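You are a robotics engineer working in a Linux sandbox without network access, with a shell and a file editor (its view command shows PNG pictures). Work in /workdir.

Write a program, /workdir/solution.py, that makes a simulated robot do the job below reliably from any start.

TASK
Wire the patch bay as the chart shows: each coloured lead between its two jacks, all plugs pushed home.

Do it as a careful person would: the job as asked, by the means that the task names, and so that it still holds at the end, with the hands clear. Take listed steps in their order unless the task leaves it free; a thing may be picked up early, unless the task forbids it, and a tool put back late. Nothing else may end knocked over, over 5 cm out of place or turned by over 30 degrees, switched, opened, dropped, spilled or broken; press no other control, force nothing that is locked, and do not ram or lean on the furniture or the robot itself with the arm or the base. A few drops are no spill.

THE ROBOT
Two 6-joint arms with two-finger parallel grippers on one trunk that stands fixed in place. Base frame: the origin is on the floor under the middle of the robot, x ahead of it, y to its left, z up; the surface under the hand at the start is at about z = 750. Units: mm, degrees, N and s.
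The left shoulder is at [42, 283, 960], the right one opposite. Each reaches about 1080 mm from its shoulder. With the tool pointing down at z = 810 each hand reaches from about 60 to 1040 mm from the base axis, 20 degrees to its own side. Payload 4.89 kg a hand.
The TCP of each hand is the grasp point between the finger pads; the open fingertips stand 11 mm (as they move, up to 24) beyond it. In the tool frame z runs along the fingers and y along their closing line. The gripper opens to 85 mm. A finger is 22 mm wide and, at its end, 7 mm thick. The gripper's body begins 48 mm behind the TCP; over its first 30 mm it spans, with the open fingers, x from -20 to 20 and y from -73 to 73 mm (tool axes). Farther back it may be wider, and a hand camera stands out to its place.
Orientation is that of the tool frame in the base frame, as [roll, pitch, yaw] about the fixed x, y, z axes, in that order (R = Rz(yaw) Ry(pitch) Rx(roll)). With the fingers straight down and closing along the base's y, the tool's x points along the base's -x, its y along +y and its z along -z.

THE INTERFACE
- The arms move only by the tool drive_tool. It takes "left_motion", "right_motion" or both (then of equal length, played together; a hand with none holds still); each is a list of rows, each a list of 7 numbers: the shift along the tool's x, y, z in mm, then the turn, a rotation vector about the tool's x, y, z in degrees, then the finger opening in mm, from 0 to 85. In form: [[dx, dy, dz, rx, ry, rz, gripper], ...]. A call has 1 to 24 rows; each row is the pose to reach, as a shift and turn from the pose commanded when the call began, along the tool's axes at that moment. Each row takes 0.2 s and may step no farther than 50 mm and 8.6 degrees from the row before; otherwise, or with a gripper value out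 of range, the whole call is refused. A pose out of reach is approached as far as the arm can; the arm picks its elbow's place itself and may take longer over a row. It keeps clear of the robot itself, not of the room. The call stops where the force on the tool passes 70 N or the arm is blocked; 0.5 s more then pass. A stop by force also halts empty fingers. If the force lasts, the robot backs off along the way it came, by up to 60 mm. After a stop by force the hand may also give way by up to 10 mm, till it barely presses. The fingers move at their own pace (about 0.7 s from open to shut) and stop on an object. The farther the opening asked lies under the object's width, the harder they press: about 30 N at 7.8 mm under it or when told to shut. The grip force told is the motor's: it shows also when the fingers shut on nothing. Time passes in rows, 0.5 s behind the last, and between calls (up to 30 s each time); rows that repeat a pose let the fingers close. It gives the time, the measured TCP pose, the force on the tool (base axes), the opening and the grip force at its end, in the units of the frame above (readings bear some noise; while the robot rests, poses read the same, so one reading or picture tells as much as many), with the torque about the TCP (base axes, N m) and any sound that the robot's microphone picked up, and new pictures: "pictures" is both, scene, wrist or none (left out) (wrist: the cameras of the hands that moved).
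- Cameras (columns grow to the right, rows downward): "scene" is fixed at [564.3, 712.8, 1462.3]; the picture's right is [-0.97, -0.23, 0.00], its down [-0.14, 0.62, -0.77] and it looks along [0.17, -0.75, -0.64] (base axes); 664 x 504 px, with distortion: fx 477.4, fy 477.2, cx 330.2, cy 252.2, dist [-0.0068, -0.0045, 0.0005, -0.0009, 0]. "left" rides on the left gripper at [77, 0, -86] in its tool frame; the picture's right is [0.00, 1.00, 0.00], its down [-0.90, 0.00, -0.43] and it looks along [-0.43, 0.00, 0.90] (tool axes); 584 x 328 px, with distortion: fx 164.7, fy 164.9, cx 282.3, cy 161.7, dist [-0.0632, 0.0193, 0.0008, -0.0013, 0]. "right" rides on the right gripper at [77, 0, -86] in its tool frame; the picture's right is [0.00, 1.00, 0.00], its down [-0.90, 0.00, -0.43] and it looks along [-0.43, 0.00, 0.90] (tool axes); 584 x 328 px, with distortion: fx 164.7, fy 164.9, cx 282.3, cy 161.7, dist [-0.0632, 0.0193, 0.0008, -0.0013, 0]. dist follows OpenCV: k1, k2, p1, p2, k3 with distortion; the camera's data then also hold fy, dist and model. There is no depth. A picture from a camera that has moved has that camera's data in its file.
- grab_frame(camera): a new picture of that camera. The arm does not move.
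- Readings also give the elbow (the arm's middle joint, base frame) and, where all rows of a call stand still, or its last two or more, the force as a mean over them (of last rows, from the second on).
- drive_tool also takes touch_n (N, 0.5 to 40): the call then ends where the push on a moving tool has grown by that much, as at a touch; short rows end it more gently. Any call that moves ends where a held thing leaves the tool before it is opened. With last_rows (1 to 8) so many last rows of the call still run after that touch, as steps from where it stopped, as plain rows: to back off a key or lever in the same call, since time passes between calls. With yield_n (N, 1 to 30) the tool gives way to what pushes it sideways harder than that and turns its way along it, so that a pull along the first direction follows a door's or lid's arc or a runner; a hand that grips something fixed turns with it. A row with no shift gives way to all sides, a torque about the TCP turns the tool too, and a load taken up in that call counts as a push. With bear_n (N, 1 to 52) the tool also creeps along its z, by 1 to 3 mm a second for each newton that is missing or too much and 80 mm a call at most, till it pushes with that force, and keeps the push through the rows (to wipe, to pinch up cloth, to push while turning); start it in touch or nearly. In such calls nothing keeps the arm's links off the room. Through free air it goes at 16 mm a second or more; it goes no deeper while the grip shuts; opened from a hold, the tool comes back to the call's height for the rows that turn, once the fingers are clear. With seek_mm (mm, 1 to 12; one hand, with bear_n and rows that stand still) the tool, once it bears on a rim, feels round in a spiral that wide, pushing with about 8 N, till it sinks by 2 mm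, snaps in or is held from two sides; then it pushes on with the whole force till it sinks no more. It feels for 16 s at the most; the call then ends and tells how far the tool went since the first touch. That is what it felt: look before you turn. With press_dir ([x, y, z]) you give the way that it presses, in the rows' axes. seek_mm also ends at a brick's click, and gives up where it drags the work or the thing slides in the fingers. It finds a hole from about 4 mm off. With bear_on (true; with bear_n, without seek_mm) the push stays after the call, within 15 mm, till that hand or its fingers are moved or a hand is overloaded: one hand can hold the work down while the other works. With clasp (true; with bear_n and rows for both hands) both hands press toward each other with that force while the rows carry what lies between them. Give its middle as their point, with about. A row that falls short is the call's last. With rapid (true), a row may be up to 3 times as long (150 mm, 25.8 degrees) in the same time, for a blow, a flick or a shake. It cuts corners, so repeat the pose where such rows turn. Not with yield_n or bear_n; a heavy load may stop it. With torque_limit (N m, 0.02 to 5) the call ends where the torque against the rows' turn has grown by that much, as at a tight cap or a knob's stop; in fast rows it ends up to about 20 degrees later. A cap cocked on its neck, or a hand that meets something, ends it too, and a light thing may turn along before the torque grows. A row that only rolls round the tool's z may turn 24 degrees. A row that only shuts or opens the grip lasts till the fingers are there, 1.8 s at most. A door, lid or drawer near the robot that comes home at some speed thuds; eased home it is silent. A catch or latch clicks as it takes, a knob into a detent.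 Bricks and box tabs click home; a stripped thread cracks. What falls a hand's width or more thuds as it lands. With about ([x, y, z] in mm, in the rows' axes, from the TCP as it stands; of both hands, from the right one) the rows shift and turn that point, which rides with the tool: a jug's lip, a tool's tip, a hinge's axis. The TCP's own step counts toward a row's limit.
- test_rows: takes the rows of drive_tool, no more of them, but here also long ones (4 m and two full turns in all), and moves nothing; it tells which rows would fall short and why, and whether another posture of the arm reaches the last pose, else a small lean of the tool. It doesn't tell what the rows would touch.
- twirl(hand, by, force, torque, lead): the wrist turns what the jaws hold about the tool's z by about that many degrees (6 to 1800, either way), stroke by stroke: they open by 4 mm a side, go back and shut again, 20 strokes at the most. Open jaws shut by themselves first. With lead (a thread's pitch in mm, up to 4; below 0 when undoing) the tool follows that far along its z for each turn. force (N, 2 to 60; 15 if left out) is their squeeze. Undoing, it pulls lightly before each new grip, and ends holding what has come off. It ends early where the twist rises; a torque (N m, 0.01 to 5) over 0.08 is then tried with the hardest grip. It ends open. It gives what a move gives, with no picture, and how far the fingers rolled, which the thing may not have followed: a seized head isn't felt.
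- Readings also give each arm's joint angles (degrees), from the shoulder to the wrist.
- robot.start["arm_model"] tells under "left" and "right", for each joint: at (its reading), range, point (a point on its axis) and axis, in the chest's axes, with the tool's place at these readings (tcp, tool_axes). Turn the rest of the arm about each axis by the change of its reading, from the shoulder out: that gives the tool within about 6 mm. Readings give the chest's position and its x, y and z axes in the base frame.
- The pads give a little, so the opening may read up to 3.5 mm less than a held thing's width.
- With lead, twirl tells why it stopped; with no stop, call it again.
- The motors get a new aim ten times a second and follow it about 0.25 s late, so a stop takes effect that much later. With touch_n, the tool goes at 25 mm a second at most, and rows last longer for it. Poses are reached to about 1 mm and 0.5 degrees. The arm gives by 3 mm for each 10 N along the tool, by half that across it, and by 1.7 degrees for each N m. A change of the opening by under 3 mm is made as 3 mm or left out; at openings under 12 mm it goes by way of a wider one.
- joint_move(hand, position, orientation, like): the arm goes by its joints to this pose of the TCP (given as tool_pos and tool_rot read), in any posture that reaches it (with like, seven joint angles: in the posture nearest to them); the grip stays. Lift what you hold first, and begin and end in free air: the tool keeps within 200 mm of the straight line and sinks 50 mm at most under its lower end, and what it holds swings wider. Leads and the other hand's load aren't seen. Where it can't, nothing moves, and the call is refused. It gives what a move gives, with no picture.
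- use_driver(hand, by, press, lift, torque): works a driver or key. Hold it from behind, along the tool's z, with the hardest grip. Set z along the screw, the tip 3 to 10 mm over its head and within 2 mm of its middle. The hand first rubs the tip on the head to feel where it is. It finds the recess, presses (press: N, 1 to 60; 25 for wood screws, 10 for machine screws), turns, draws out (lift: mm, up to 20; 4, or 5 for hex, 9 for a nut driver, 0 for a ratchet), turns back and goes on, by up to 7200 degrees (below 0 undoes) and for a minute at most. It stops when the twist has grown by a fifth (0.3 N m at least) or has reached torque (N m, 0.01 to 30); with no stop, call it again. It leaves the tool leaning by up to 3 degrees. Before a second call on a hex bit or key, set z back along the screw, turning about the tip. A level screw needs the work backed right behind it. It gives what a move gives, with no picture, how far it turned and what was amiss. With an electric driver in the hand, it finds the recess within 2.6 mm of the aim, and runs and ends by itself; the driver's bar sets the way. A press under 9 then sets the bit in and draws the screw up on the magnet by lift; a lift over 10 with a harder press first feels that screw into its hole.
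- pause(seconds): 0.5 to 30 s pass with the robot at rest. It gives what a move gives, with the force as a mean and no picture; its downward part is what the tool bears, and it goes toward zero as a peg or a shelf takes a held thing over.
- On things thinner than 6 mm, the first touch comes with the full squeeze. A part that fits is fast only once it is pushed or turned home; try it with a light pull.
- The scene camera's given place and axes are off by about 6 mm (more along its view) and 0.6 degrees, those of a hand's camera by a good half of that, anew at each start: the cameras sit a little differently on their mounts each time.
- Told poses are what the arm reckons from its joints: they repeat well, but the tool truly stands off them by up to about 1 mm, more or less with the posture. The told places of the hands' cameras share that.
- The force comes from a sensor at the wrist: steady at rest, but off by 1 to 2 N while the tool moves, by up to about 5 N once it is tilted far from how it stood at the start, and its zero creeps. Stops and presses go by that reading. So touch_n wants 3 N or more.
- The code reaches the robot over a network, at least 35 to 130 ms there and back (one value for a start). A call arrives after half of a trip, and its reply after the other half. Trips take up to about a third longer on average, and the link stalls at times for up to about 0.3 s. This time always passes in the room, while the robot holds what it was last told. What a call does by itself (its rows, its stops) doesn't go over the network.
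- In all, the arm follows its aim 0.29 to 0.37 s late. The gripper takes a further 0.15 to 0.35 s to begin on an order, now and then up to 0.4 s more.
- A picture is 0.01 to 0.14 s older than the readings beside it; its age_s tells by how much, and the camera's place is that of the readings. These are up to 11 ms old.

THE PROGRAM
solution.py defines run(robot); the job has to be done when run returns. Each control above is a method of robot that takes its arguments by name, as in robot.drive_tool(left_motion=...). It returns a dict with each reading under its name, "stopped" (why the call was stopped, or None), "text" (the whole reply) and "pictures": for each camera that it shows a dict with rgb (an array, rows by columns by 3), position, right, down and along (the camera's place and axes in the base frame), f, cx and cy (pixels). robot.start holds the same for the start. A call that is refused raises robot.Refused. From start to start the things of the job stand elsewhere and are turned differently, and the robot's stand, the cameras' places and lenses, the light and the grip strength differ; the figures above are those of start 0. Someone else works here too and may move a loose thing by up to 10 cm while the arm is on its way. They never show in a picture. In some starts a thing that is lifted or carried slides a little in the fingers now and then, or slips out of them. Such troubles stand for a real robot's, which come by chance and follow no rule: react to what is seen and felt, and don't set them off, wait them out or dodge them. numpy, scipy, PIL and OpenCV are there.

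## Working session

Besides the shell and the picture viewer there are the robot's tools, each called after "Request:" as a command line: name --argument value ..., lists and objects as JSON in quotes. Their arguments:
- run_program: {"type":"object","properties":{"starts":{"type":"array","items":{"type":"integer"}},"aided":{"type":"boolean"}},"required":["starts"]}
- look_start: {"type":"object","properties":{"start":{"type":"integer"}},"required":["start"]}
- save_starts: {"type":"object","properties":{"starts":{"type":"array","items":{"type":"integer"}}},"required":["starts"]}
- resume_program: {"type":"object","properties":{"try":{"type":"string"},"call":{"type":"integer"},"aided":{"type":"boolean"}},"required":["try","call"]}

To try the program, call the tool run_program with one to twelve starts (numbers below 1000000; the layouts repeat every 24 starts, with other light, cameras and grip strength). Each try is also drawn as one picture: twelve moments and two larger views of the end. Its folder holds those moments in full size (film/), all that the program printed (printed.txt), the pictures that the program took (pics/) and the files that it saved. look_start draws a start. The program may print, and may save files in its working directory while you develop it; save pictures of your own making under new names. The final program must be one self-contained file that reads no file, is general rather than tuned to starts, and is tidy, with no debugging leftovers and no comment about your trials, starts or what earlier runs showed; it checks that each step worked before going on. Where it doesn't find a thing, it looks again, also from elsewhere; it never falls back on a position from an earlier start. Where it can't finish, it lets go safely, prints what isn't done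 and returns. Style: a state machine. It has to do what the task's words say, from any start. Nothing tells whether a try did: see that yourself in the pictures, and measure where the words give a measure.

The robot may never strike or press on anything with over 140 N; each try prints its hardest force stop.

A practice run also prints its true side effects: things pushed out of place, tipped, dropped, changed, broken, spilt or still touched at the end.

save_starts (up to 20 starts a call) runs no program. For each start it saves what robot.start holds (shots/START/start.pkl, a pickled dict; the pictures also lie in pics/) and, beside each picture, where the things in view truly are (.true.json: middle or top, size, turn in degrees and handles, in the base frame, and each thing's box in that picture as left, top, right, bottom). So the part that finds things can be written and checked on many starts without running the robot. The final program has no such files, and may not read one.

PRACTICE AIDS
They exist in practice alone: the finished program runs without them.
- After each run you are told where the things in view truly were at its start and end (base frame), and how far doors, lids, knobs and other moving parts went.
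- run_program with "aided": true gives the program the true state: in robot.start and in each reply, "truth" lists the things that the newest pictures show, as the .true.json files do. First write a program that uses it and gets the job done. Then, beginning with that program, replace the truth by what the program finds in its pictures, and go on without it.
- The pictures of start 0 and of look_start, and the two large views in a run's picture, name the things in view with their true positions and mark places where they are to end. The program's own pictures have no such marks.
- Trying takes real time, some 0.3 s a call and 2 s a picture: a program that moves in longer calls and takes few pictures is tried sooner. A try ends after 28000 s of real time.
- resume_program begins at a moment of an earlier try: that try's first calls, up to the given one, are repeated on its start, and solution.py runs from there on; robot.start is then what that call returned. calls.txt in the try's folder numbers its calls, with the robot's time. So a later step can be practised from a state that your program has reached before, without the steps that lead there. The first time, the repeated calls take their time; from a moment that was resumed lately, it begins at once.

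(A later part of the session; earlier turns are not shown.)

```bash
cd /workdir; cat parts/i_seat.py parts/j_work.py
```

```text
# ------------------------------------------------------- pushing a plug home

class Seating:
    """Feels a held plug into a jack and pushes it until it has snapped in and goes no deeper."""
    ON_RIM, FOUND, PAST_MOUTH, TOO_DEEP = 0.9, 4.0, 13.0, SHAFT + 4.0
    FEEL_N, ENTER_N, SNAP_N, BOTTOM_N = 6.0, 13.0, 38.0, 22.0
    PECKS = [(0.0, 0), (3.4, 0), (3.4, 180), (3.4, 60), (3.4, 240), (3.4, 120), (3.4, 300), (6.8, 0), (6.8, 180), (5.9, 30),
             (5.9, 210), (5.9, 150), (5.9, 330), (5.9, 90), (5.9, 270), (10.2, 0), (10.2, 180), (9.0, 19), (9.0, 199), (9.0, 161), (9.0, 341)]

    def __init__(self, arm, hold, mouth, lean):
        self.arm, self.hold, self.mouth, self.lean = arm, hold, mouth, lean
        self.zero = arm.force

    @property
    def depth(self):
        return self.mouth[2] - self.hold.plug(self.arm).at(TIP)[2]

    @property
    def force(self):
        return self.arm.force - self.zero

    @property
    def home(self):
        return self.arm.heard("snap")

    def step(self, shift, turn=np.zeros(3)):
        """A small move; it turns the plug about the jack's mouth."""
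        shift = shift + (spin(turn) - np.eye(3)) @ (self.arm.p - self.mouth + 3.0 * UP)
        stopped = self.arm.drive([self.arm.row(shift, turn)] * 2)
        note("      seat", ((self.hold.plug(self.arm).at(TIP) - self.mouth) @ frame(UP, heading(self.lean))).round(1), "F", (self.force @ frame(UP, heading(self.lean))).round(1), turn.round(1) if turn.any() else "")  #D
        if stopped and not self.home:
            raise Setback(stopped)

    def press(self, push, steps=14):
        """Goes down, giving way sideways, until the plug stalls under the given push."""
        for _ in range(steps):
            if self.depth > self.TOO_DEEP:
                return
            before, push = self.depth, self.BOTTOM_N if self.home else push
            self.step(0.15 * flat(self.force) - UP * np.clip(0.3 * (push - self.force[2]), -2.0, 3.0))
            if self.force[2] > 0.75 * push and self.depth - before < 0.35 and np.linalg.norm(flat(self.force)) < 2.5:
                return

    def relax(self):
        self.step(self.force * [0.15, 0.15, 0.25])

    def peck(self, offset, reach):
        """Comes down on a spot near the mouth, from so far above the panel, until the tip touches."""
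        p, R = self.hold.upright(self.mouth + offset + reach * UP, self.lean)
        self.arm.line(p, R, step=10.0)
        self.arm.settle(p, R)
        self.step(np.zeros(3))
        self.zero = self.arm.force
        self.arm.follow(*straight(p, R, p - (2 * reach + 6.0) * UP, R, 2.0), touch_n=4.5)
        self.press(self.FEEL_N, 4)
        note("     peck", round(np.linalg.norm(offset), 1), round(wrap(bearing(offset) - self.lean, 0.0)), round(self.depth, 1))  #D

    def find_mouth(self):
        """A first touch beside the jack tells how far the plug truly stands out of the fingers.

        Spots where the tip sinks a little lie on the mouth's rim; their middle is tried next."""
        self.peck(9.5 * heading(self.lean + 90.0), SKIM)
        self.hold.centre -= self.depth * self.hold.axis
        offsets, rim = [distance * heading(self.lean + way) for distance, way in self.PECKS], []
        while offsets:
            offset = offsets.pop(0)
            self.step(UP * (3.0 + self.depth + 0.3 * self.force[2]))
            self.peck(offset, 4.0)
            if self.depth > self.FOUND:
                return
            if self.depth > self.ON_RIM:
                rim.append(offset)
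                if 1 < len(rim) < 6:
                    offsets.insert(0, np.mean(rim, axis=0))
        raise Setback("the plug does not find its jack")

    def straighten(self):
        """Tilts a plug that wedges in the mouth, one way after the other, for as long as that lets it in deeper."""
        ways = collections.deque(heading(self.lean + np.array([90.0, -90.0, 0.0, 180.0])))
        best, best_tilt, tilt, misses = self.depth, np.zeros(3), np.zeros(3), 0
        while best < self.PAST_MOUTH and not self.home:
            if misses == len(ways) or np.linalg.norm(best_tilt) > 14.0:
                raise Setback("the plug wedges in its jack")
            trial = best_tilt + ways[0] * np.clip(11.0 / max(best - 6.0, 1.0), 1.5, 3.5)
            self.step(UP * (self.depth - 4.5 + 0.3 * self.force[2]))
            self.step(np.zeros(3), trial - tilt)
            tilt = trial
            self.press(self.ENTER_N)
            if self.depth > best + 0.3:
                best, best_tilt, misses = self.depth, tilt, 0
            else:
                ways.rotate(-1)
                misses += 1

    def run(self):
        self.arm.forget("snap")
        try:
            self.find_mouth()
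            self.press(self.ENTER_N)
            self.straighten()
            self.press(self.SNAP_N, 20)
        finally:
            self.relax()
        if not self.home:
            raise Setback("the plug did not snap home")


# ---------------------------------------------------------- moving and looking

class Work:
    """The moves and the looks that the job's steps are made of."""

    def __init__(self, robot):
        self.robot = robot
        pictures = robot.start["pictures"]
        self.arms = [Arm(robot, name) for name in ("left", "right")]
        self.scene = Camera("scene", pictures["scene"])
        views = [View(self.scene, pictures["scene"])] + [View(arm.camera, pictures[arm.name], arm.width) for arm in self.arms]
        self.space = Space(self.arms, Table(views))

    def travel(self, arm, p, R, load=None):
        """A hand that has been among the cords feels its way until it is out of their reach."""
        route = Route(self.space, arm, p, R, load)
        places, axes = route.poses(0.55 if load or route.daring or arm.tether is not None else 1.0)
        if route.daring:
            arm.tether = arm.p
            arm.feel_along(places, axes)
            places, axes, arm.tether = places[:0], axes[:0], None
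        elif arm.tether is not None:
            near = np.sum(np.maximum.accumulate(np.linalg.norm(places - arm.tether, axis=1)) < CORD_LENGTH + 70.0)
            arm.feel_along(places[:near], axes[:near])
            places, axes, arm.tether = places[near:], axes[near:], None
        arm.move(places, axes)
        if load is None:
            arm.tare()

    def go(self, arm, p, R, load=None):
        """Takes one arm through free air, with the other out of its way."""
        for other in self.arms:
            if other is not arm:
                self.park(other)
        self.travel(arm, p, R, load)

    def park(self, arm):
        if not arm.parked:
            self.travel(arm, *self.space.rest_pose(arm))
            arm.grip(OPEN)
            arm.stand_by()
            arm.parked = True

    def overview(self):
        """A view from the scene camera with both arms drawn back."""
        for arm in sorted(self.arms, key=lambda arm: arm.p[2]):
            self.park(arm)
        return self.look()

    def look(self, arm=None):
        """A new view from a hand's camera, or from the scene camera."""
        camera = arm.camera if arm else self.scene
        reply = self.robot.grab_frame(camera=camera.name)
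        view = self.space.mark(View(camera, reply["pictures"][camera.name], arm.width if arm else None), arm)
        dump(view, reply, arm, self.space)  #D
        return view

    def look_at(self, points, outlook, taken=(), arms=None):
        """A view of the points unlike those taken, by the same arm as they, or else by the arm that is best placed."""
        arms = arms or [arm for arm in self.arms if not taken or arm.camera is taken[0].camera]
        plans = [(*self.space.viewpoint(arm, points, outlook, taken), arm) for arm in arms]
        cost, p, R, arm = min(plans, key=lambda plan: plan[0] + 1.5 * plan[3].parked)
        note("   look_at", arm.name, [round(plan[0], 1) for plan in plans], p.round())  #D
        if cost >= BLOCKED:
            raise Setback("there is no place to look from")
        self.go(arm, p, R)
        arm.grip(OPEN)
        return self.look(arm)

    def sweep(self):
        """Views of the whole table: from the scene camera, then from the hands, one stretch after the other."""
        table = self.space.table
        yield self.overview()
        yield self.look()
        for side in np.linspace(table.left - 170, table.right + 170, 5):
            for depth in (table.front + 130, table.front + 400):
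                patch = plane_grid(table.point(depth, side), table.axes, (110, 140), 70.0).reshape(-1, 3)
                with contextlib.suppress(Setback):
                    yield self.look_at(patch, Outlook((300.0, 380.0, 460.0), (40.0, 55.0, 70.0)))

    def find_fixtures(self, view):
        """Takes the chart and the bay from a wide view; tells whether the bay is new or has been moved."""
        space, table = self.space, self.space.table
        middle, square = (table.left + table.right) / 2, bearing(table.axes[:, 0]) - 90.0
        chart, strength = search_chart(view, table.point(table.front + 400, middle), 360, square + np.arange(-44.0, 45.0, 2.0))
        note("   fixtures: chart", chart.foot.round(), round(chart.yaw, 1), round(strength, 3))  #D
        if strength > 0.5:
            space.chart = chart
        bay, strength = search_bay([view], table.point(table.front + 280, middle), 320, square + np.arange(-44.0, 45.0), space.seated)
        before = search_bay([view], space.bay.centre, 4.0, [space.bay.yaw], space.seated)[1] if space.bay else 0.0
        note("   fixtures: bay", bay.centre.round(), round(bay.yaw, 1), round(strength, 3), round(before, 3))  #D
        moved = strength > max(0.025, 1.08 * before) and (space.bay is None or np.abs(bay.jacks() - space.bay.jacks()).max() > 6.0)
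        if moved:
            space.bay = bay
        space.mark(view, next((arm for arm in self.arms if arm.camera is view.camera), None))
        return moved

    def view_bay(self, count, arms=None):
        views = []
        for _ in range(count):
            views.append(self.look_at(self.space.bay.jacks(), Outlook((170.0, 210.0, 260.0, 320.0), (52.0, 66.0, 80.0)), views, arms))
        return views

    def locate_bay(self, views, shifts=(0.0,)):
        """Finds the bay near its place in a hand's views, and which of the shifts of the camera along its view fits best."""
        space, camera, matches = self.space, views[0].camera, []
        for mount in camera.mount + np.outer(shifts, np.eye(6)[2]):
            camera.mount = mount
            matches.append((*search_bay(views, space.bay.centre, 56.0, space.bay.yaw + np.arange(-4.0, 4.1, 0.5), space.seated, 1.0, 4.0), mount))
        bay, strength, camera.mount = max(matches, key=lambda match: match[1])
        note("   locate", (bay.centre - space.bay.centre).round(1), round(bay.yaw - space.bay.yaw, 1), camera.mount[2].round(1), round(strength, 3))  #D
        if strength < 0.03:
            raise Setback("the bay is not where it seemed to be")
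        space.bay = bay

    def calibrate(self, arm):
        """Learns from views of the jacks how this arm's camera sits."""
        space, views = self.space, self.view_bay(5, [arm])
        arm.camera.mount = np.zeros(6)
        self.locate_bay(views, (0.0, -6.0, 6.0, -12.0, 12.0))
        for least in (16, 30, 45):
            sightings = [sighting for view in views for sighting in sight_jacks(view, space.bay, 7.0, space.seated)]
            if len(sightings) < least:
                raise Setback("too few jacks show")
            space.bay = fit_bay(sightings, space.bay, arm.camera)
            note("   calibrate", arm.name, len(sightings), space.bay.centre.round(1), round(space.bay.yaw, 2), arm.camera.mount.round(2))  #D

    def align_scene(self, view):
        """Corrects the scene camera's place by where its view shows the bay."""
        bay = self.space.bay
        seen, strength = search_bay([view], bay.centre, 24.0, [bay.yaw], self.space.seated, 1.0)
        if strength > 0.02:
            self.scene.mount[:3] += view.told_axes.T @ (bay.centre - seen.centre)
        note("   align", (bay.centre - seen.centre).round(1), round(strength, 3))  #D

    def track_bay(self, views):
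        """Follows the bay, which is not fixed, by the jacks that the views show."""
        space = self.space
        sightings = [s for view in views for s in sight_jacks(view, space.bay, 6.0, space.seated)]
        if len(sightings) > 1:
            bay = fit_bay(sightings, space.bay)
            note("   bay", len(sightings), (bay.centre - space.bay.centre).round(1), round(bay.yaw - space.bay.yaw, 2))  #D
            space.bay = bay

    def sense_standing(self, views, sure):
        """Follows the leads on the bay. A loose plug that no longer shows at its place is doubted, unless it is sure."""
        space, close = self.space, len(views) > 2
        for colour, plug in space.loose.items():
            if plug.score and colour not in sure:
                seen = refine_plug(views, colour, plug) if close else plug
                if close and seen.score > 0.5 and angle_between(seen.axis, plug.axis) < 25.0:
                    plug = seen
                missing = absence(views, colour, plug, 3.0 if close else 8.0)
                if close or missing > 0.15: note("   standing", colour, round(seen.score, 2), (seen.centre - space.loose[colour].centre).round(1), "absence", round(missing, 2), against(plug, views[-1], colour))  #D
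                space.loose[colour] = Plug(plug.centre, plug.axis, plug.score * (missing < 0.2))
        for colour in set(space.seated.values()) if close else ():
            space.sags[colour] = space.sags.get(colour, Sag()).refit(views, colour, arch(*space.ends(colour)))

    def sense_fallen(self, colour):
        """Looks for the plugs of a lead that has fallen on the bay; gives the views taken."""
        space, views = self.space, self.view_bay(4)
        spots = plane_grid(space.bay.centre, space.bay.axes, BAY_HALF + 30.0, 4.5).reshape(-1, 1, 3) + UP * np.arange(-20.0, 60.0, 4.5)[:, None]
        plugs = find_plugs(views, colour, spots[space.bay.box().distance(spots) > 4.0], False)
        plugs = [plug for plug in plugs if plug.score > 0.55 and space.bay.sunk(plug.at(TIP)) < 6.0]
        space.lying.pop(colour, None)
        if plugs:
            space.lying[colour] = Lead(NO_BEADS, plugs[:2])
        show(views, space)  #D
        return views

    def judge_seated(self):
        """How clearly each seated plug shows at its full depth, from 0 to 1."""
        space, scores = self.space, {}
        shifts = np.mgrid[-3:3.1:1.5, -3:3.1:1.5, -1.5:3.1:1.5].reshape(3, -1).T
        for _, jacks in itertools.groupby(sorted(space.seated, key=lambda jack: jack[1]), key=lambda jack: jack[1] // 3):
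            plugs, views = {jack: seated_plug(space.bay, jack) for jack in jacks}, []
            for _ in range(4):
                views.append(self.look_at(np.array([plug.centre for plug in plugs.values()]),
                                          Outlook((140.0, 170.0, 210.0, 260.0), (36.0, 46.0, 56.0), 55.0, 27.0), views))
            for jack, plug in plugs.items():
                fits = [plug_scores([view], space.seated[jack], plug.centre + shifts, np.tile(plug.axis, (len(shifts), 1))) for view in views]
                scores[jack] = np.sort(fits, axis=0)[1:].mean(0).max()
        note("   judged", {jack: round(score, 2) for jack, score in scores.items()})  #D
        return scores

    def sense_leads(self, views, colours, centre=None):
        """Updates the leads that lie on the table: all over it, or closely and with their plugs round a centre."""
        space, table = self.space, self.space.table
        close = centre is not None
        step = 1.5 if close else 3.0
        floor = (plane_grid(flat(centre) + UP * LYING_Z, table.axes, (240, 240), step) if close else
                 plane_grid(table.point(table.front + 290, (table.left + table.right) / 2, BARREL_R), table.axes,
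                            (350, (table.left - table.right) / 2), step))
        outside = (table.margin(floor) < -15) | (floor @ table.axes[:, 0] > table.front + 630) | (space.bay.box().distance(floor) < 1)
        floor[outside] = np.nan
        for colour in sorted(colours, key=lambda c: c == "white"):
            cord = trace_lead(views, colour, table, floor, step)
            if colour == "white":
                for plug in (plug for other, lead in space.lying.items() if other != colour for plug in lead.plugs):
                    cord = cord[plug.distance(cord[:, :3]) > 6.0]
            plugs = lying_plugs(views, colour, cord) if close else []
            known = space.lying.pop(colour, None)
            if known:
                shown = np.sum([view.sample(known.beads[:, :3], view.layer(colour, True))[:, 1] > 0.9 for view in views], axis=0)
                within = np.abs((known.beads[:, :3] - centre) @ table.axes).max(1) < 236 if close else True
                unseen = known.beads[~(within & (shown > 0))]
                if len(unseen) and len(cord):
                    gaps = cKDTree(cord[:, :2]).query(unseen[:, :2])[0]
                    if gaps.min() < 60:
                        unseen = unseen[gaps > 12]
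                    elif len(cord) > 0.6 * len(unseen) and (plugs or not close):
                        unseen = NO_BEADS
                    else:
                        cord, plugs = NO_BEADS, []
                cord = np.concatenate([cord, unseen])
            if len(cord) > 5:
                space.lying[colour] = Lead(cord, plugs)
        show(views, space)  #D
```

```bash
cd /workdir; cat parts/k_job.py | head -c 29800
```

```text
# -------------------------------------------------------------------- the job

class Job:
    """The state machine. Each state does one step, checks it and returns the next state."""
    SETBACKS_A_ROUND, ROUNDS, MOVES_A_LEAD, SHIFTS_A_LEAD = 8, 2, 3, 3

    def __init__(self, robot):
        self.work = Work(robot)
        self.space, self.arms = self.work.space, self.work.arms
        self.wiring = {}
        self.colour = self.options = self.jack = self.lean = None
        self.grasp = self.hold = self.carried = None
        self.views, self.fumbles = [], 0
        self.setbacks, self.moves, self.shifts, self.misses = (collections.Counter() for _ in range(4))
        self.leans, self.standing = collections.defaultdict(list), set()
        self.searched, self.urgent, self.inspections, self.bay_sure = set(), [], 0, True

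    def run(self):
        state = self.survey
        while state is not None:
            note("STATE", getattr(state, "func", state).__name__, self.colour)  #D
            try:
                state = state()
            except Exception as setback:
                note("SETBACK", setback if isinstance(setback, Setback) else "BUG " + _tb.format_exc())  #D
                self.setbacks[self.colour] += 1
                if self.setbacks[self.colour] >= 2 * self.ROUNDS * self.SETBACKS_A_ROUND:
                    state = self.finish
                else:
                    state = self.shake_off if isinstance(setback, Snag) and self.grasp is None else self.recover

    def open_jacks(self, colour):
        return [jack for jack in self.wiring[colour] if jack not in self.space.seated]

    def unstarted(self):
        return [colour for colour in self.wiring if not self.space.jacks_of(colour)]

    # .................................................................. survey

    def survey(self):
        """Finds the bay and the chart, and reads the chart twice alike."""
        readings = []
        for view in self.work.sweep():
            self.work.find_fixtures(view)
            reading = self.space.chart and self.space.chart.read(view)
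            if reading and reading in readings and self.space.bay:
                self.wiring = reading
                note(reading)  #D
                return self.calibrate
            readings.append(reading)
        raise Setback("the bay or the chart could not be made out")

    def calibrate(self):
        """Calibrates each hand's camera that can see the bay."""
        done = []
        for arm in 2 * self.arms[::-1]:
            if arm not in done:
                self.work.find_fixtures(self.work.overview())
                with contextlib.suppress(Setback):
                    self.work.calibrate(arm)
                    done.append(arm)
                    self.work.align_scene(self.work.overview())
                note("   calibrated", [a.name for a in done])  #D
        if not done:
            self.wiring = {}
            raise Setback("the bay could not be looked at")
        return self.choose_lead

    # ............................................................ the order

    def column(self, colour, row=OUT):
        return dict(self.wiring[colour])[row]

    def waits(self, colour):
        """Whether a lead's second plug has to wait; only a lead that runs to the left is out of the way when wired."""
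        return self.column(colour, IN) >= self.column(colour)

    def turn(self, colour):
        """The back row is filled first, from left to right; then the waiting plugs are taken from right to left."""
        order = (1, -self.column(colour)) if colour in self.standing and self.waits(colour) else (0, self.column(colour))
        return self.setbacks[colour] // self.SETBACKS_A_ROUND, colour not in self.urgent[-1:], order

    def to_the_right(self, colour):
        return {other: jacks for other, jacks in self.wiring.items() if self.column(other) > self.column(colour)}

    def waiting_spot(self, colour):
        """Where a lead's second plug waits: between the rows, and further left if another lead will end in front of it."""
        bay, column = self.space.bay, self.column(colour)
        crossed = any(self.column(other, IN) <= column for other in self.to_the_right(colour))
        return bay.jack((OUT, column)) + bay.axes @ [-22.0 if crossed else -8.0, -37.0, 0.0]

    def doubted(self):
        return [colour for colour, plug in self.space.loose.items() if not plug.score and colour not in self.searched]

    def choose_lead(self):
        space = self.space
        view = self.work.overview()
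        moved = self.work.find_fixtures(view)
        self.work.sense_leads([view], self.unstarted())
        if moved or not self.bay_sure:
            self.bay_sure, views = True, self.work.view_bay(3)
            self.work.locate_bay(views)
            self.work.track_bay(views)
            self.work.align_scene(view)
            self.searched.clear()
        self.work.sense_standing([view], self.searched)
        waiting = [colour for colour in self.wiring if self.open_jacks(colour) and self.turn(colour)[0] < self.ROUNDS]
        if not waiting or any(arm.heard("pop") for arm in self.arms):
            return self.inspect
        self.colour = colour = self.doubted()[-1] if self.doubted() else min(waiting, key=self.turn)
        self.options = Options(space, colour, min(self.wiring[colour]), self.leans[colour])
        if not space.jacks_of(colour):
            return self.find_lead
        if self.misses[colour] >= 3 and self.may_unplug():
            return self.unplug
        return self.take_second if colour in self.standing and not self.doubted() else self.check_second

    # ..................................................... a lead on the table

    def study(self, colour):
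        """Looks at a lead on the table, and at its neighbours, from three sides."""
        self.views = []
        near = Outlook((170.0, 210.0, 270.0), (42.0, 56.0, 70.0, 84.0))
        for outlook in (Outlook((230.0, 280.0, 340.0), (58.0, 70.0, 84.0)), near, near):
            lead = self.space.lying[colour]
            self.views.append(self.work.look_at(lead.beads[:, :3], outlook, self.views))
            self.work.sense_leads(self.views, self.unstarted(), lead.middle)
            if colour not in self.space.lying:
                raise Setback(f"the {colour} lead is not where it was")

    def find_lead(self):
        space, colour, sweep = self.space, self.colour, self.work.sweep()
        while colour not in space.lying and (view := next(sweep, None)):
            self.work.sense_leads([view], self.unstarted())
        if colour in space.lying and space.lying[colour].middle[2] < PANEL_Z - 10.0:
            self.study(colour)
        else:
            self.views = self.work.sense_fallen(colour)
        if colour not in space.lying:
            raise Setback(f"the {colour} lead is nowhere to be seen")
        if space.under_chart(colour):
            raise Setback(f"the {colour} lead is caught under the chart")
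        return self.plan_lead

    def plan_lead(self):
        """Wires the lead from where it lies, unless it had better be laid elsewhere first."""
        space, colour, options = self.space, self.colour, self.options
        lead, plans = space.lying[colour], [(BLOCKED, None)]
        for arm, plug in itertools.product(self.arms, lead.plugs):
            clutter = space.clutter(colour).plus([beside(lead.beads, plug.centre, plug.axis, TIP, 60.0)])
            plans += [(grasp.cost + options.best(arm, grasp.slant, grasp.side)[0], grasp)
                      for grasp in wiring_grasps(space, arm, plug, lead.rest(plug), clutter)]
        cost, grasp = min(plans, key=lambda plan: plan[0])
        note("  direct", round(cost, 1), "least", round(options.least(), 1), len(lead.plugs), "plugs", grasp and (grasp.arm.name, grasp.slant, round(grasp.cost, 1), round(grasp.side), options.best(grasp.arm, grasp.slant, grasp.side)))  #D
        if grasp is None or cost > options.least() + 7.0 and self.moves[colour] < self.MOVES_A_LEAD:
            move_cost, *move = plan_move(space, colour, options)
            note("  move", round(move_cost, 1))  #D
            if move_cost < cost and move_cost < BLOCKED and self.moves[colour] < 3 * self.MOVES_A_LEAD:
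                return functools.partial(self.move_lead, colour, *move)
        return functools.partial(self.take_first, grasp) if grasp else self.clear_neighbour

    def clear_neighbour(self):
        """Lays the lead that is most in the way somewhere else."""
        tree = cKDTree(self.space.lying[self.colour].beads[:, :3])
        nearness = {colour: np.sum(tree.query(lead.beads[:, :3])[0] < 45.0) for colour, lead in self.space.lying.items()}
        for colour in sorted(nearness, key=nearness.get, reverse=True):
            if colour != self.colour and nearness[colour] and self.moves[colour] < 2 * self.MOVES_A_LEAD:
                self.study(colour)
                cost, *move = plan_move(self.space, colour)
                if cost < BLOCKED:
                    return functools.partial(self.move_lead, colour, *move)
        raise Setback("the lead cannot be taken hold of")

    def pinch(self, grasp, colour):
        """Goes in, with a last look on the way, and shuts the fingers."""
        arm, (p, R) = grasp.arm, grasp.pose()
        self.work.go(arm, backed_off(p, R), R)
        arm.grip(grasp.opening)
        view = self.work.look(arm)
        if grasp.plug:
            lying = grasp.plug.centre[2] < LYING_Z + 0.1
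            plug = refine_plug([view, *self.views], colour, grasp.plug, lying, 2.0) if self.views else grasp.plug
            (fit,), (shown,) = outline_fit(view, colour, plug.centre[None], plug.axis[None], 2.5, lying)
            note("   last look", (plug.centre - grasp.plug.centre).round(1), round(angle_between(plug.axis, grasp.plug.axis), 1), round(fit, 2), round(shown, 2), "|", against(plug, view, colour))  #D
            if self.views and shown > 0.5 and fit < 0.2 * shown or np.linalg.norm(plug.centre - grasp.plug.centre) > 7.0:
                raise Setback("the plug is not where it was")
            grasp = grasp.onto(plug)
            p, R = grasp.pose()
        elif view.sample(grasp.centre + 3.0 * sphere(20), view.mask(colour)).max() < 0.5:
            raise Setback("the cord is not where it was")
        self.grasp = grasp
        arm.tether = arm.p
        if grasp.centre[2] > PANEL_Z - 10.0 or self.space.jacks_of(colour):
            self.searched.clear()
        arm.creep([backed_off(p, R, share) for share in (0.85, 0.65, 0.45, 0.3, 0.15, 0.0)], [R] * 6, 8.0)
        arm.settle(p, R)
        arm.grip(SHUT)
        note("   width", arm.width, arm.reply[arm.name + "_grasp_force"], (arm.p - p).round(1), arm.force.round(1))  #D
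        low, high = (6.0 if grasp.behind else 10.0, 16.0) if grasp.plug else (1.2, 7.0)
        if not low < arm.width < high:
            raise Setback(f"the fingers stopped at {arm.width:.0f} mm")
        self.hold = Hold(grasp.slant, grasp.depth, grasp.behind)

    def pick_up(self, grasp, colour):
        self.pinch(grasp, colour)
        self.carried = colour
        del self.space.lying[colour]
        grasp.arm.line(grasp.arm.p + 30.0 * UP, step=8.0)

    def lay_down(self, bend, way):
        grasp, arm = self.grasp, self.grasp.arm
        places, axes = grasp.laying(bend, way, 20)
        self.work.go(arm, places[0], axes[0], grasp.load)
        self.work.look(arm)  #D
        arm.move(places[1:-1], axes[1:-1])
        arm.follow(*straight(arm.p, arm.R, places[-1], axes[-1], 4.0), touch_n=6.0)
        self.space.lying[self.carried] = Lead(beads(laid_out(bend, way), CORD_R))
        self.let_go(OPEN)

    def let_go(self, opening):
        arm = self.grasp.arm
        self.grasp = self.hold = self.carried = None
        self.fumbles = 0
        arm.grip(opening)
        arm.feel_along(*straight(arm.p, arm.R, backed_off(arm.p, arm.R), arm.R, 7.0))

    def move_lead(self, colour, grasp, bend, way):
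        note("  grasp", colour, grasp.arm.name, "plug" if grasp.plug else f"cord {grasp.length:.0f}", grasp.slant, grasp.mirrored, round(grasp.cost, 1), grasp.centre.round(), "to", bend.round(), round(bearing(way)))  #D
        self.moves[colour] += 1
        self.pick_up(grasp, colour)
        self.lay_down(bend, way)
        return self.find_lead

    def take_first(self, grasp):
        self.pick_up(grasp, self.colour)
        return self.bring_first

    def bring_first(self):
        """Turns the held plug upright in front of the bay, sees how the lead hangs, and lowers it to its jack.

        If the second plug hangs hidden against the held one, it is first set down beside the jack."""
        grasp, arm, bay = self.grasp, self.grasp.arm, self.space.bay
        self.jack, lean = min(self.wiring[self.colour]), self.options.best(arm, grasp.slant, grasp.side)[1]
        shifts = np.array(list(itertools.product((-70.0, 0.0, 70.0, 140.0), (-90.0, -130.0, -180.0, -240.0), (180.0, 210.0, 240.0))))
        p, R = self.hold.upright(bay.jack(self.jack) + shifts @ bay.axes.T, lean)
        cost = self.space.cost(arm, p, R, arm.span, self.space.clutter(strict=True), 16.0, grasp.load)
        self.work.go(arm, p[np.argmin(cost + np.linalg.norm(shifts, axis=1) / 300)], R, grasp.load)
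        arm.wait(1.0)
        held = self.hold.plug(arm)
        view = self.work.look(arm)
        note("   in hand", against(held, view, self.colour))  #D
        loose = hanging_plug(view, self.colour, held)
        if loose is None and self.setbacks[self.colour] < 2:
            raise Setback("the lead does not hang freely")
        rest = grasp.pose()[1] @ arm.R.T @ flat(loose.centre - held.centre) if loose else np.cross(grasp.inward, grasp.axis)
        drop = held.centre[2] - loose.centre[2] if loose else grasp.drop
        self.grasp = grasp = dataclasses.replace(grasp, rest=rest, drop=drop)
        cost, self.lean = self.options.best(arm, grasp.slant, grasp.side, drop)
        note("   side", round(grasp.side), round(cost, 1), self.jack, wrap(self.lean - bay.yaw).round())  #D
        if cost > self.options.least() + 20.0:
            raise Setback("the lead hangs the wrong way round")
        above = bay.jack(self.jack) + (0.0 if loose else HANG_GAP * heading(self.lean + grasp.side + 15.0))
        self.work.go(arm, *self.hold.upright(above + max(drop + HEADROOM, HOVER) * UP, self.lean), grasp.load)
        arm.wait(1.0)
        self.work.track_bay([self.work.look(arm)])
        arm.tether = arm.p
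        self.searched.clear()
        arm.creep(*straight(arm.p, arm.R, *self.hold.upright(above + SKIM * UP, self.lean), 5.0), 9.0)
        return self.seat_plug

    # ........................................................ plugs on the bay

    def seat_plug(self):
        arm, space, colour = self.grasp.arm, self.space, self.colour
        arm.creep(*straight(arm.p, arm.R, *self.hold.upright(space.bay.jack(self.jack) + SKIM * UP, self.lean), 5.0), 9.0)
        view = self.work.look(arm)
        note("   in hand", against(self.hold.plug(arm), view, colour))  #D
        self.work.track_bay([view])
        self.bay_sure = False
        Seating(arm, self.hold, space.bay.jack(self.jack), self.lean).run()
        self.bay_sure = True
        self.note_seated(self.jack, colour)
        if self.open_jacks(colour):
            space.loose[colour] = Plug(space.bay.jack(self.jack) + HANG_GAP * heading(self.lean + self.grasp.side) + TIP * UP, -UP, 0.0)
            self.leans[colour].append(self.lean)
        self.let_go(NARROW)
        self.work.look(arm)  #D
        return self.choose_lead

    def note_seated(self, jack, colour):
        self.space.seated[jack], self.space.sags[colour] = colour, Sag()
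        self.space.loose.pop(colour, None)
        self.misses[colour] = 0
        self.urgent = [other for other in self.urgent if other != colour]

    def locate_second(self):
        """Finds the loose plug of a lead whose other plug is home, and sees what has become of its neighbours."""
        space, colour = self.space, self.colour
        self.searched.add(colour)
        self.views = []
        while len(self.views) < 6:
            anchor, plug = space.ends(colour)
            ahead = (plug.centre - anchor.centre) @ space.bay.axes[:, 1] < 10.0 and len(self.views) < 4
            outlook = Outlook((125.0, 150.0, 180.0, 220.0, 280.0) if plug.score else (200.0, 240.0, 290.0), (36.0, 46.0, 56.0, 66.0),
                              50.0, 27.0, -space.bay.axes[:, 1] if ahead else None, anchor.centre)
            self.views.append(self.work.look_at(plug.at(np.array([-24.0, 0.0, 24.0])), outlook, self.views))
            self.work.track_bay(self.views)
            found = loose_plugs(self.views, colour, space.bay, anchor) if len(self.views) > 1 else []
            if found:
                note("     ", against(found[0], self.views[-1], colour))  #D
                steady = np.linalg.norm(found[0].centre - plug.centre) < 3.0 and angle_between(found[0].axis, plug.axis) < 10.0
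                space.loose[colour] = found[0]
                if steady and len(self.views) > 2 and found[0].score > 0.5:
                    self.work.sense_standing(self.views, self.searched)
                    show(self.views, space)  #D
                    return
        show(self.views, space)  #D
        self.misses[colour] += 1
        space.loose[colour].score = 0.0
        raise Setback("the loose plug was not found")

    def may_unplug(self):
        """Setting a lead down afresh takes the room on its right; without that room it is the last thing to try."""
        return self.turn(self.colour)[0] > 0 or not any(self.space.jacks_of(other) for other in self.to_the_right(self.colour))

    def remedy(self, then, fault=0.0):
        """The state that stands a badly placed loose plug better, judged by how the bay will be at its turn; or None."""
        space, colour = self.space, self.colour
        jack, spot = self.open_jacks(colour)[0], self.waiting_spot(colour)
        cost = wiring_cost(then, colour, jack) + fault + 6.0 * self.misses[colour]
        note("   placed", colour, ((space.loose[colour].centre - space.ends(colour)[0].centre) @ space.bay.axes).round(), "tilt", round(angle_between(space.loose[colour].axis, -UP)), "cost", round(cost), "fault", round(fault))  #D
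        if cost < 9.0 or self.shifts[colour] >= self.SHIFTS_A_LEAD * (1 + self.turn(colour)[0]):
            return None
        gain = cost - wiring_cost(then.shifted(colour, Plug(spot + TIP * UP, -UP)), colour, jack)
        effort, *plan = plan_second(space, colour, spot, (0.0, BY_NECK))
        note("   remedy gain", round(gain, 1), "effort", round(effort, 1), *(plan[0] and (plan[0].arm.name, plan[0].slant, plan[0].behind, round(plan[0].cost, 1), wrap(plan[2] - space.bay.yaw).round().astype(int).tolist()) or ()))  #D
        if gain > 20.0 and effort > 20.0 and self.may_unplug():
            return self.unplug
        return functools.partial(self.shift_second, spot, *plan) if effort < min(gain, 70.0) else None

    def check_second(self):
        """Looks for a loose plug that has just been set down, or that no longer shows where it stood.

        One that has to wait should stand upright, since a leaning one slides at a touch."""
        space, colour = self.space, self.colour
        self.locate_second()
        if self.waits(colour):
            tilt = angle_between(space.loose[colour].axis, -UP) - 14.0 * self.shifts[colour]
            remedy = self.remedy(space.wired(self.to_the_right(colour)), 10.0 * ramp(tilt, 12.0, 22.0))
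        else:
            remedy = self.remedy(space)
        if remedy is None:
            self.standing.add(colour)
        return remedy or self.choose_lead

    def take_second(self):
        """Takes the loose plug and skims it to its jack, unless it had better be shifted, or a neighbour go first."""
        space, colour = self.space, self.colour
        self.locate_second()
        if self.doubted():
            return self.choose_lead
        if remedy := self.remedy(space):
            return remedy
        self.jack = self.open_jacks(colour)[0]
        cost, grasp, tips, leans = plan_second(space, colour, space.bay.bottom(self.jack))
        note("  second plan", round(cost, 1), *(grasp and (grasp.arm.name, grasp.slant, round(grasp.cost, 1), grasp.opening, "leans", wrap(leans - space.bay.yaw).round().astype(int).tolist(), ((tips - space.bay.jack(space.jacks_of(colour)[0])) @ space.bay.axes)[:, :2].round().astype(int).tolist()) or ()))  #D
        for other in space.loose if cost > 14.0 else ():
            if 0 < abs(self.column(other) - self.column(colour)) <= 3 and other not in self.urgent and other in self.standing:
                later = wiring_cost(space.wired({other: self.wiring[other]}), colour, self.jack)
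                note("  after", other, round(later, 1))  #D
                if later < cost - 8.0 and wiring_cost(space, other, self.open_jacks(other)[0]) < cost - 4.0:
                    self.urgent = [*(lead for lead in self.urgent if lead != colour), colour, other]
                    return self.choose_lead
        self.misses[colour] += 1
        if cost > 70.0:
            raise Setback("the loose plug cannot be brought to its jack")
        self.skim(grasp, tips, leans)
        return self.seat_plug

    def skim(self, grasp, tips, leans):
        """Takes the loose plug, turns it upright and carries it along just above the panel."""
        self.pinch(grasp, self.colour)
        arm, plug, self.lean = grasp.arm, self.grasp.plug, leans[-1]
        self.space.loose[self.colour], self.space.sags[self.colour] = Plug(plug.centre, plug.axis, 0.0), Sag()
        arm.line(arm.p + self.grasp.lift, step=5.0)
        arm.forget("pop")
        places, axes = self.hold.upright(tips, leans)
        poses = [straight(*a, *b, 8.0, 5.0) for a, b in itertools.pairwise([(arm.p, arm.R), *zip(places, axes)])]
        arm.feel_along(*map(np.concatenate, zip(*poses)), undo=True)

    def shift_second(self, spot, grasp, tips, leans):
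        """Stands the loose plug on a better spot."""
        arm, colour = grasp.arm, self.colour
        self.shifts[colour] += 1
        self.skim(grasp, np.r_[tips, [spot + SKIM * UP]], np.r_[leans, leans[-1]])
        self.work.look(arm)  #D
        arm.follow(*straight(arm.p, arm.R, arm.p - (SKIM + 2.0) * UP, arm.R, 2.0), touch_n=TUG_N)
        self.space.loose[colour], self.misses[colour] = Plug(spot + TIP * UP, -UP, 0.0), 0
        self.let_go(NARROW)
        return self.choose_lead

    def unplug(self):
        """Draws the seated plug out again, so that the loose one hangs free and can be set down afresh."""
        space, colour = self.space, self.colour
        jack, lean = space.jacks_of(colour)[0], self.leans[colour][-1]
        plug, clutter = seated_plug(space.bay, jack), space.clutter(colour)
        self.misses[colour] = 0
        self.shifts[colour] += 1
        self.leans[colour].append(lean)
        rest = flat(space.loose[colour].centre - plug.centre)
        grasps = [grasp for arm in self.arms for grasp in wiring_grasps(space, arm, plug, rest, clutter) if grasp.cost < 25.0]
        if not grasps:
            raise Setback("the seated plug cannot be taken hold of")
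        grasp = min(grasps, key=lambda g: g.cost + angle_between(-g.inward, heading(lean)) / 10 + self.options.best(g.arm, g.slant, g.side)[0])
        note("  unplug grasp", grasp.arm.name, round(grasp.cost, 1), grasp.slant, round(grasp.side), round(wrap(bearing(-grasp.inward) - space.bay.yaw)))  #D
        arm, grasp.drop, self.views = grasp.arm, 1.5 * HANG_DROP, []
        self.pinch(grasp, colour)
        arm.line(arm.p + (SHAFT + SKIM) * UP, step=3.0)
        note("   pulled", arm.force.round(1), arm.width)  #D
        arm.forget("pop")
        if arm.width < 10.0:
            raise Setback("the plug did not come out")
        del space.seated[jack], space.loose[colour]
        self.standing.discard(colour)
        self.carried = colour
        arm.feel_along(*straight(arm.p, arm.R, arm.p + (grasp.drop + HEADROOM) * UP, arm.R, 8.0))
        return self.bring_first

    # ................................................................ the end

    def put_back(self):
        """Lays the carried lead in the clear; if that fails again and again, it is lowered where it is."""
        arm = self.grasp.arm
        self.fumbles += 1
        if self.fumbles > 3:
            self.carried = None
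            arm.follow(*straight(arm.p, arm.R, arm.p - (arm.p[2] - TABLE_Z - 30.0) * UP, arm.R, 5.0), touch_n=5.0)
            return
        tip = self.hold.plug(arm).at(TIP)
        if self.space.bay.box().distance(tip) < HOVER - 10.0 and tip[2] > PANEL_Z - SHAFT:
            arm.feel_along(*straight(arm.p, arm.R, arm.p + (PANEL_Z + HOVER - tip[2]) * UP, arm.R, 8.0))
        options = self.options if self.carried == self.colour and self.fumbles == 1 else None
        cost, bend, way = Places(self.space, self.carried, options).choose(self.grasp)
        if cost >= BLOCKED:
            raise Setback("there is no place to lay the lead")
        self.lay_down(bend, way)

    def shake_off(self):
        """Frees the fingers of a cord: they open wide and, the next time, turn; where there is no room, the hand steps aside."""
        arm = next(arm for arm in self.arms if arm.tether is not None)
        R = arm.R @ spin(UP * 50.0 * (-1) ** sum(self.setbacks.values()) * (arm.opening == WIDE))
        if self.space.cost(arm, arm.p, R, WIDE, self.space.clutter()) < BLOCKED:
            arm.grip(WIDE)
            arm.follow(*straight(arm.p, arm.R, arm.p, R), touch_n=TUG_N)
        else:
            aside = arm.p + 25.0 * unit(self.space.chance.normal(size=3) + UP)
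            arm.follow(*straight(arm.p, arm.R, aside, arm.R, 5.0), touch_n=TUG_N)
        return self.choose_lead

    def recover(self):
        """Puts down what the hand holds and draws back, so that the lead can be looked at afresh."""
        if self.carried and self.grasp.arm.width > 1.2:
            self.put_back()
        if self.grasp is not None:
            if self.colour in self.space.loose and self.grasp.arm.width > 1.2 and self.hold:
                held = self.hold.plug(self.grasp.arm)
                self.space.loose[self.colour] = Plug(held.centre, held.axis, 0.0)
            self.let_go(OPEN)
        if self.wiring:
            return self.choose_lead
        return self.survey if self.setbacks[None] < 3 else self.finish

    def inspect(self):
        """Sees that each plug stands in its jack. One that does not show there is taken up again, as is the least clear after a pop."""
        space, popped = self.space, sum(arm.forget("pop") for arm in self.arms)
        self.inspections += not popped
        if self.inspections > 2:
            return self.finish
        scores = self.work.judge_seated()
        for rank, jack in enumerate(sorted(scores, key=scores.get)):
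            if scores[jack] < (0.5 if rank < popped else 0.15):
                colour = space.seated.pop(jack)
                space.loose.pop(colour, None)
                self.standing.discard(colour)
                if space.jacks_of(colour):
                    space.loose[colour] = Plug(space.bay.jack(jack) + TIP * UP, -UP, 0.0)
                    self.standing.add(colour)
                self.searched.clear()
        return self.choose_lead if any(self.open_jacks(colour) for colour in self.wiring) else self.finish

    def finish(self):
        for arm in self.arms:
            try:
                self.work.park(arm)
            except Setback as setback:
                print(f"The {arm.name} arm is not drawn back: {setback}")
        if not self.wiring:
            print("Not done: the bay or the chart could not be made out, so no lead is wired.")
        for colour in self.wiring:
            for row, column in self.open_jacks(colour):
                print(f"Not done: the {colour} plug in {('OUT', 'IN')[row]} jack {column + 1}.")
        return None


def run(robot):
    watch(robot)  #D
    Job(robot).run()
```

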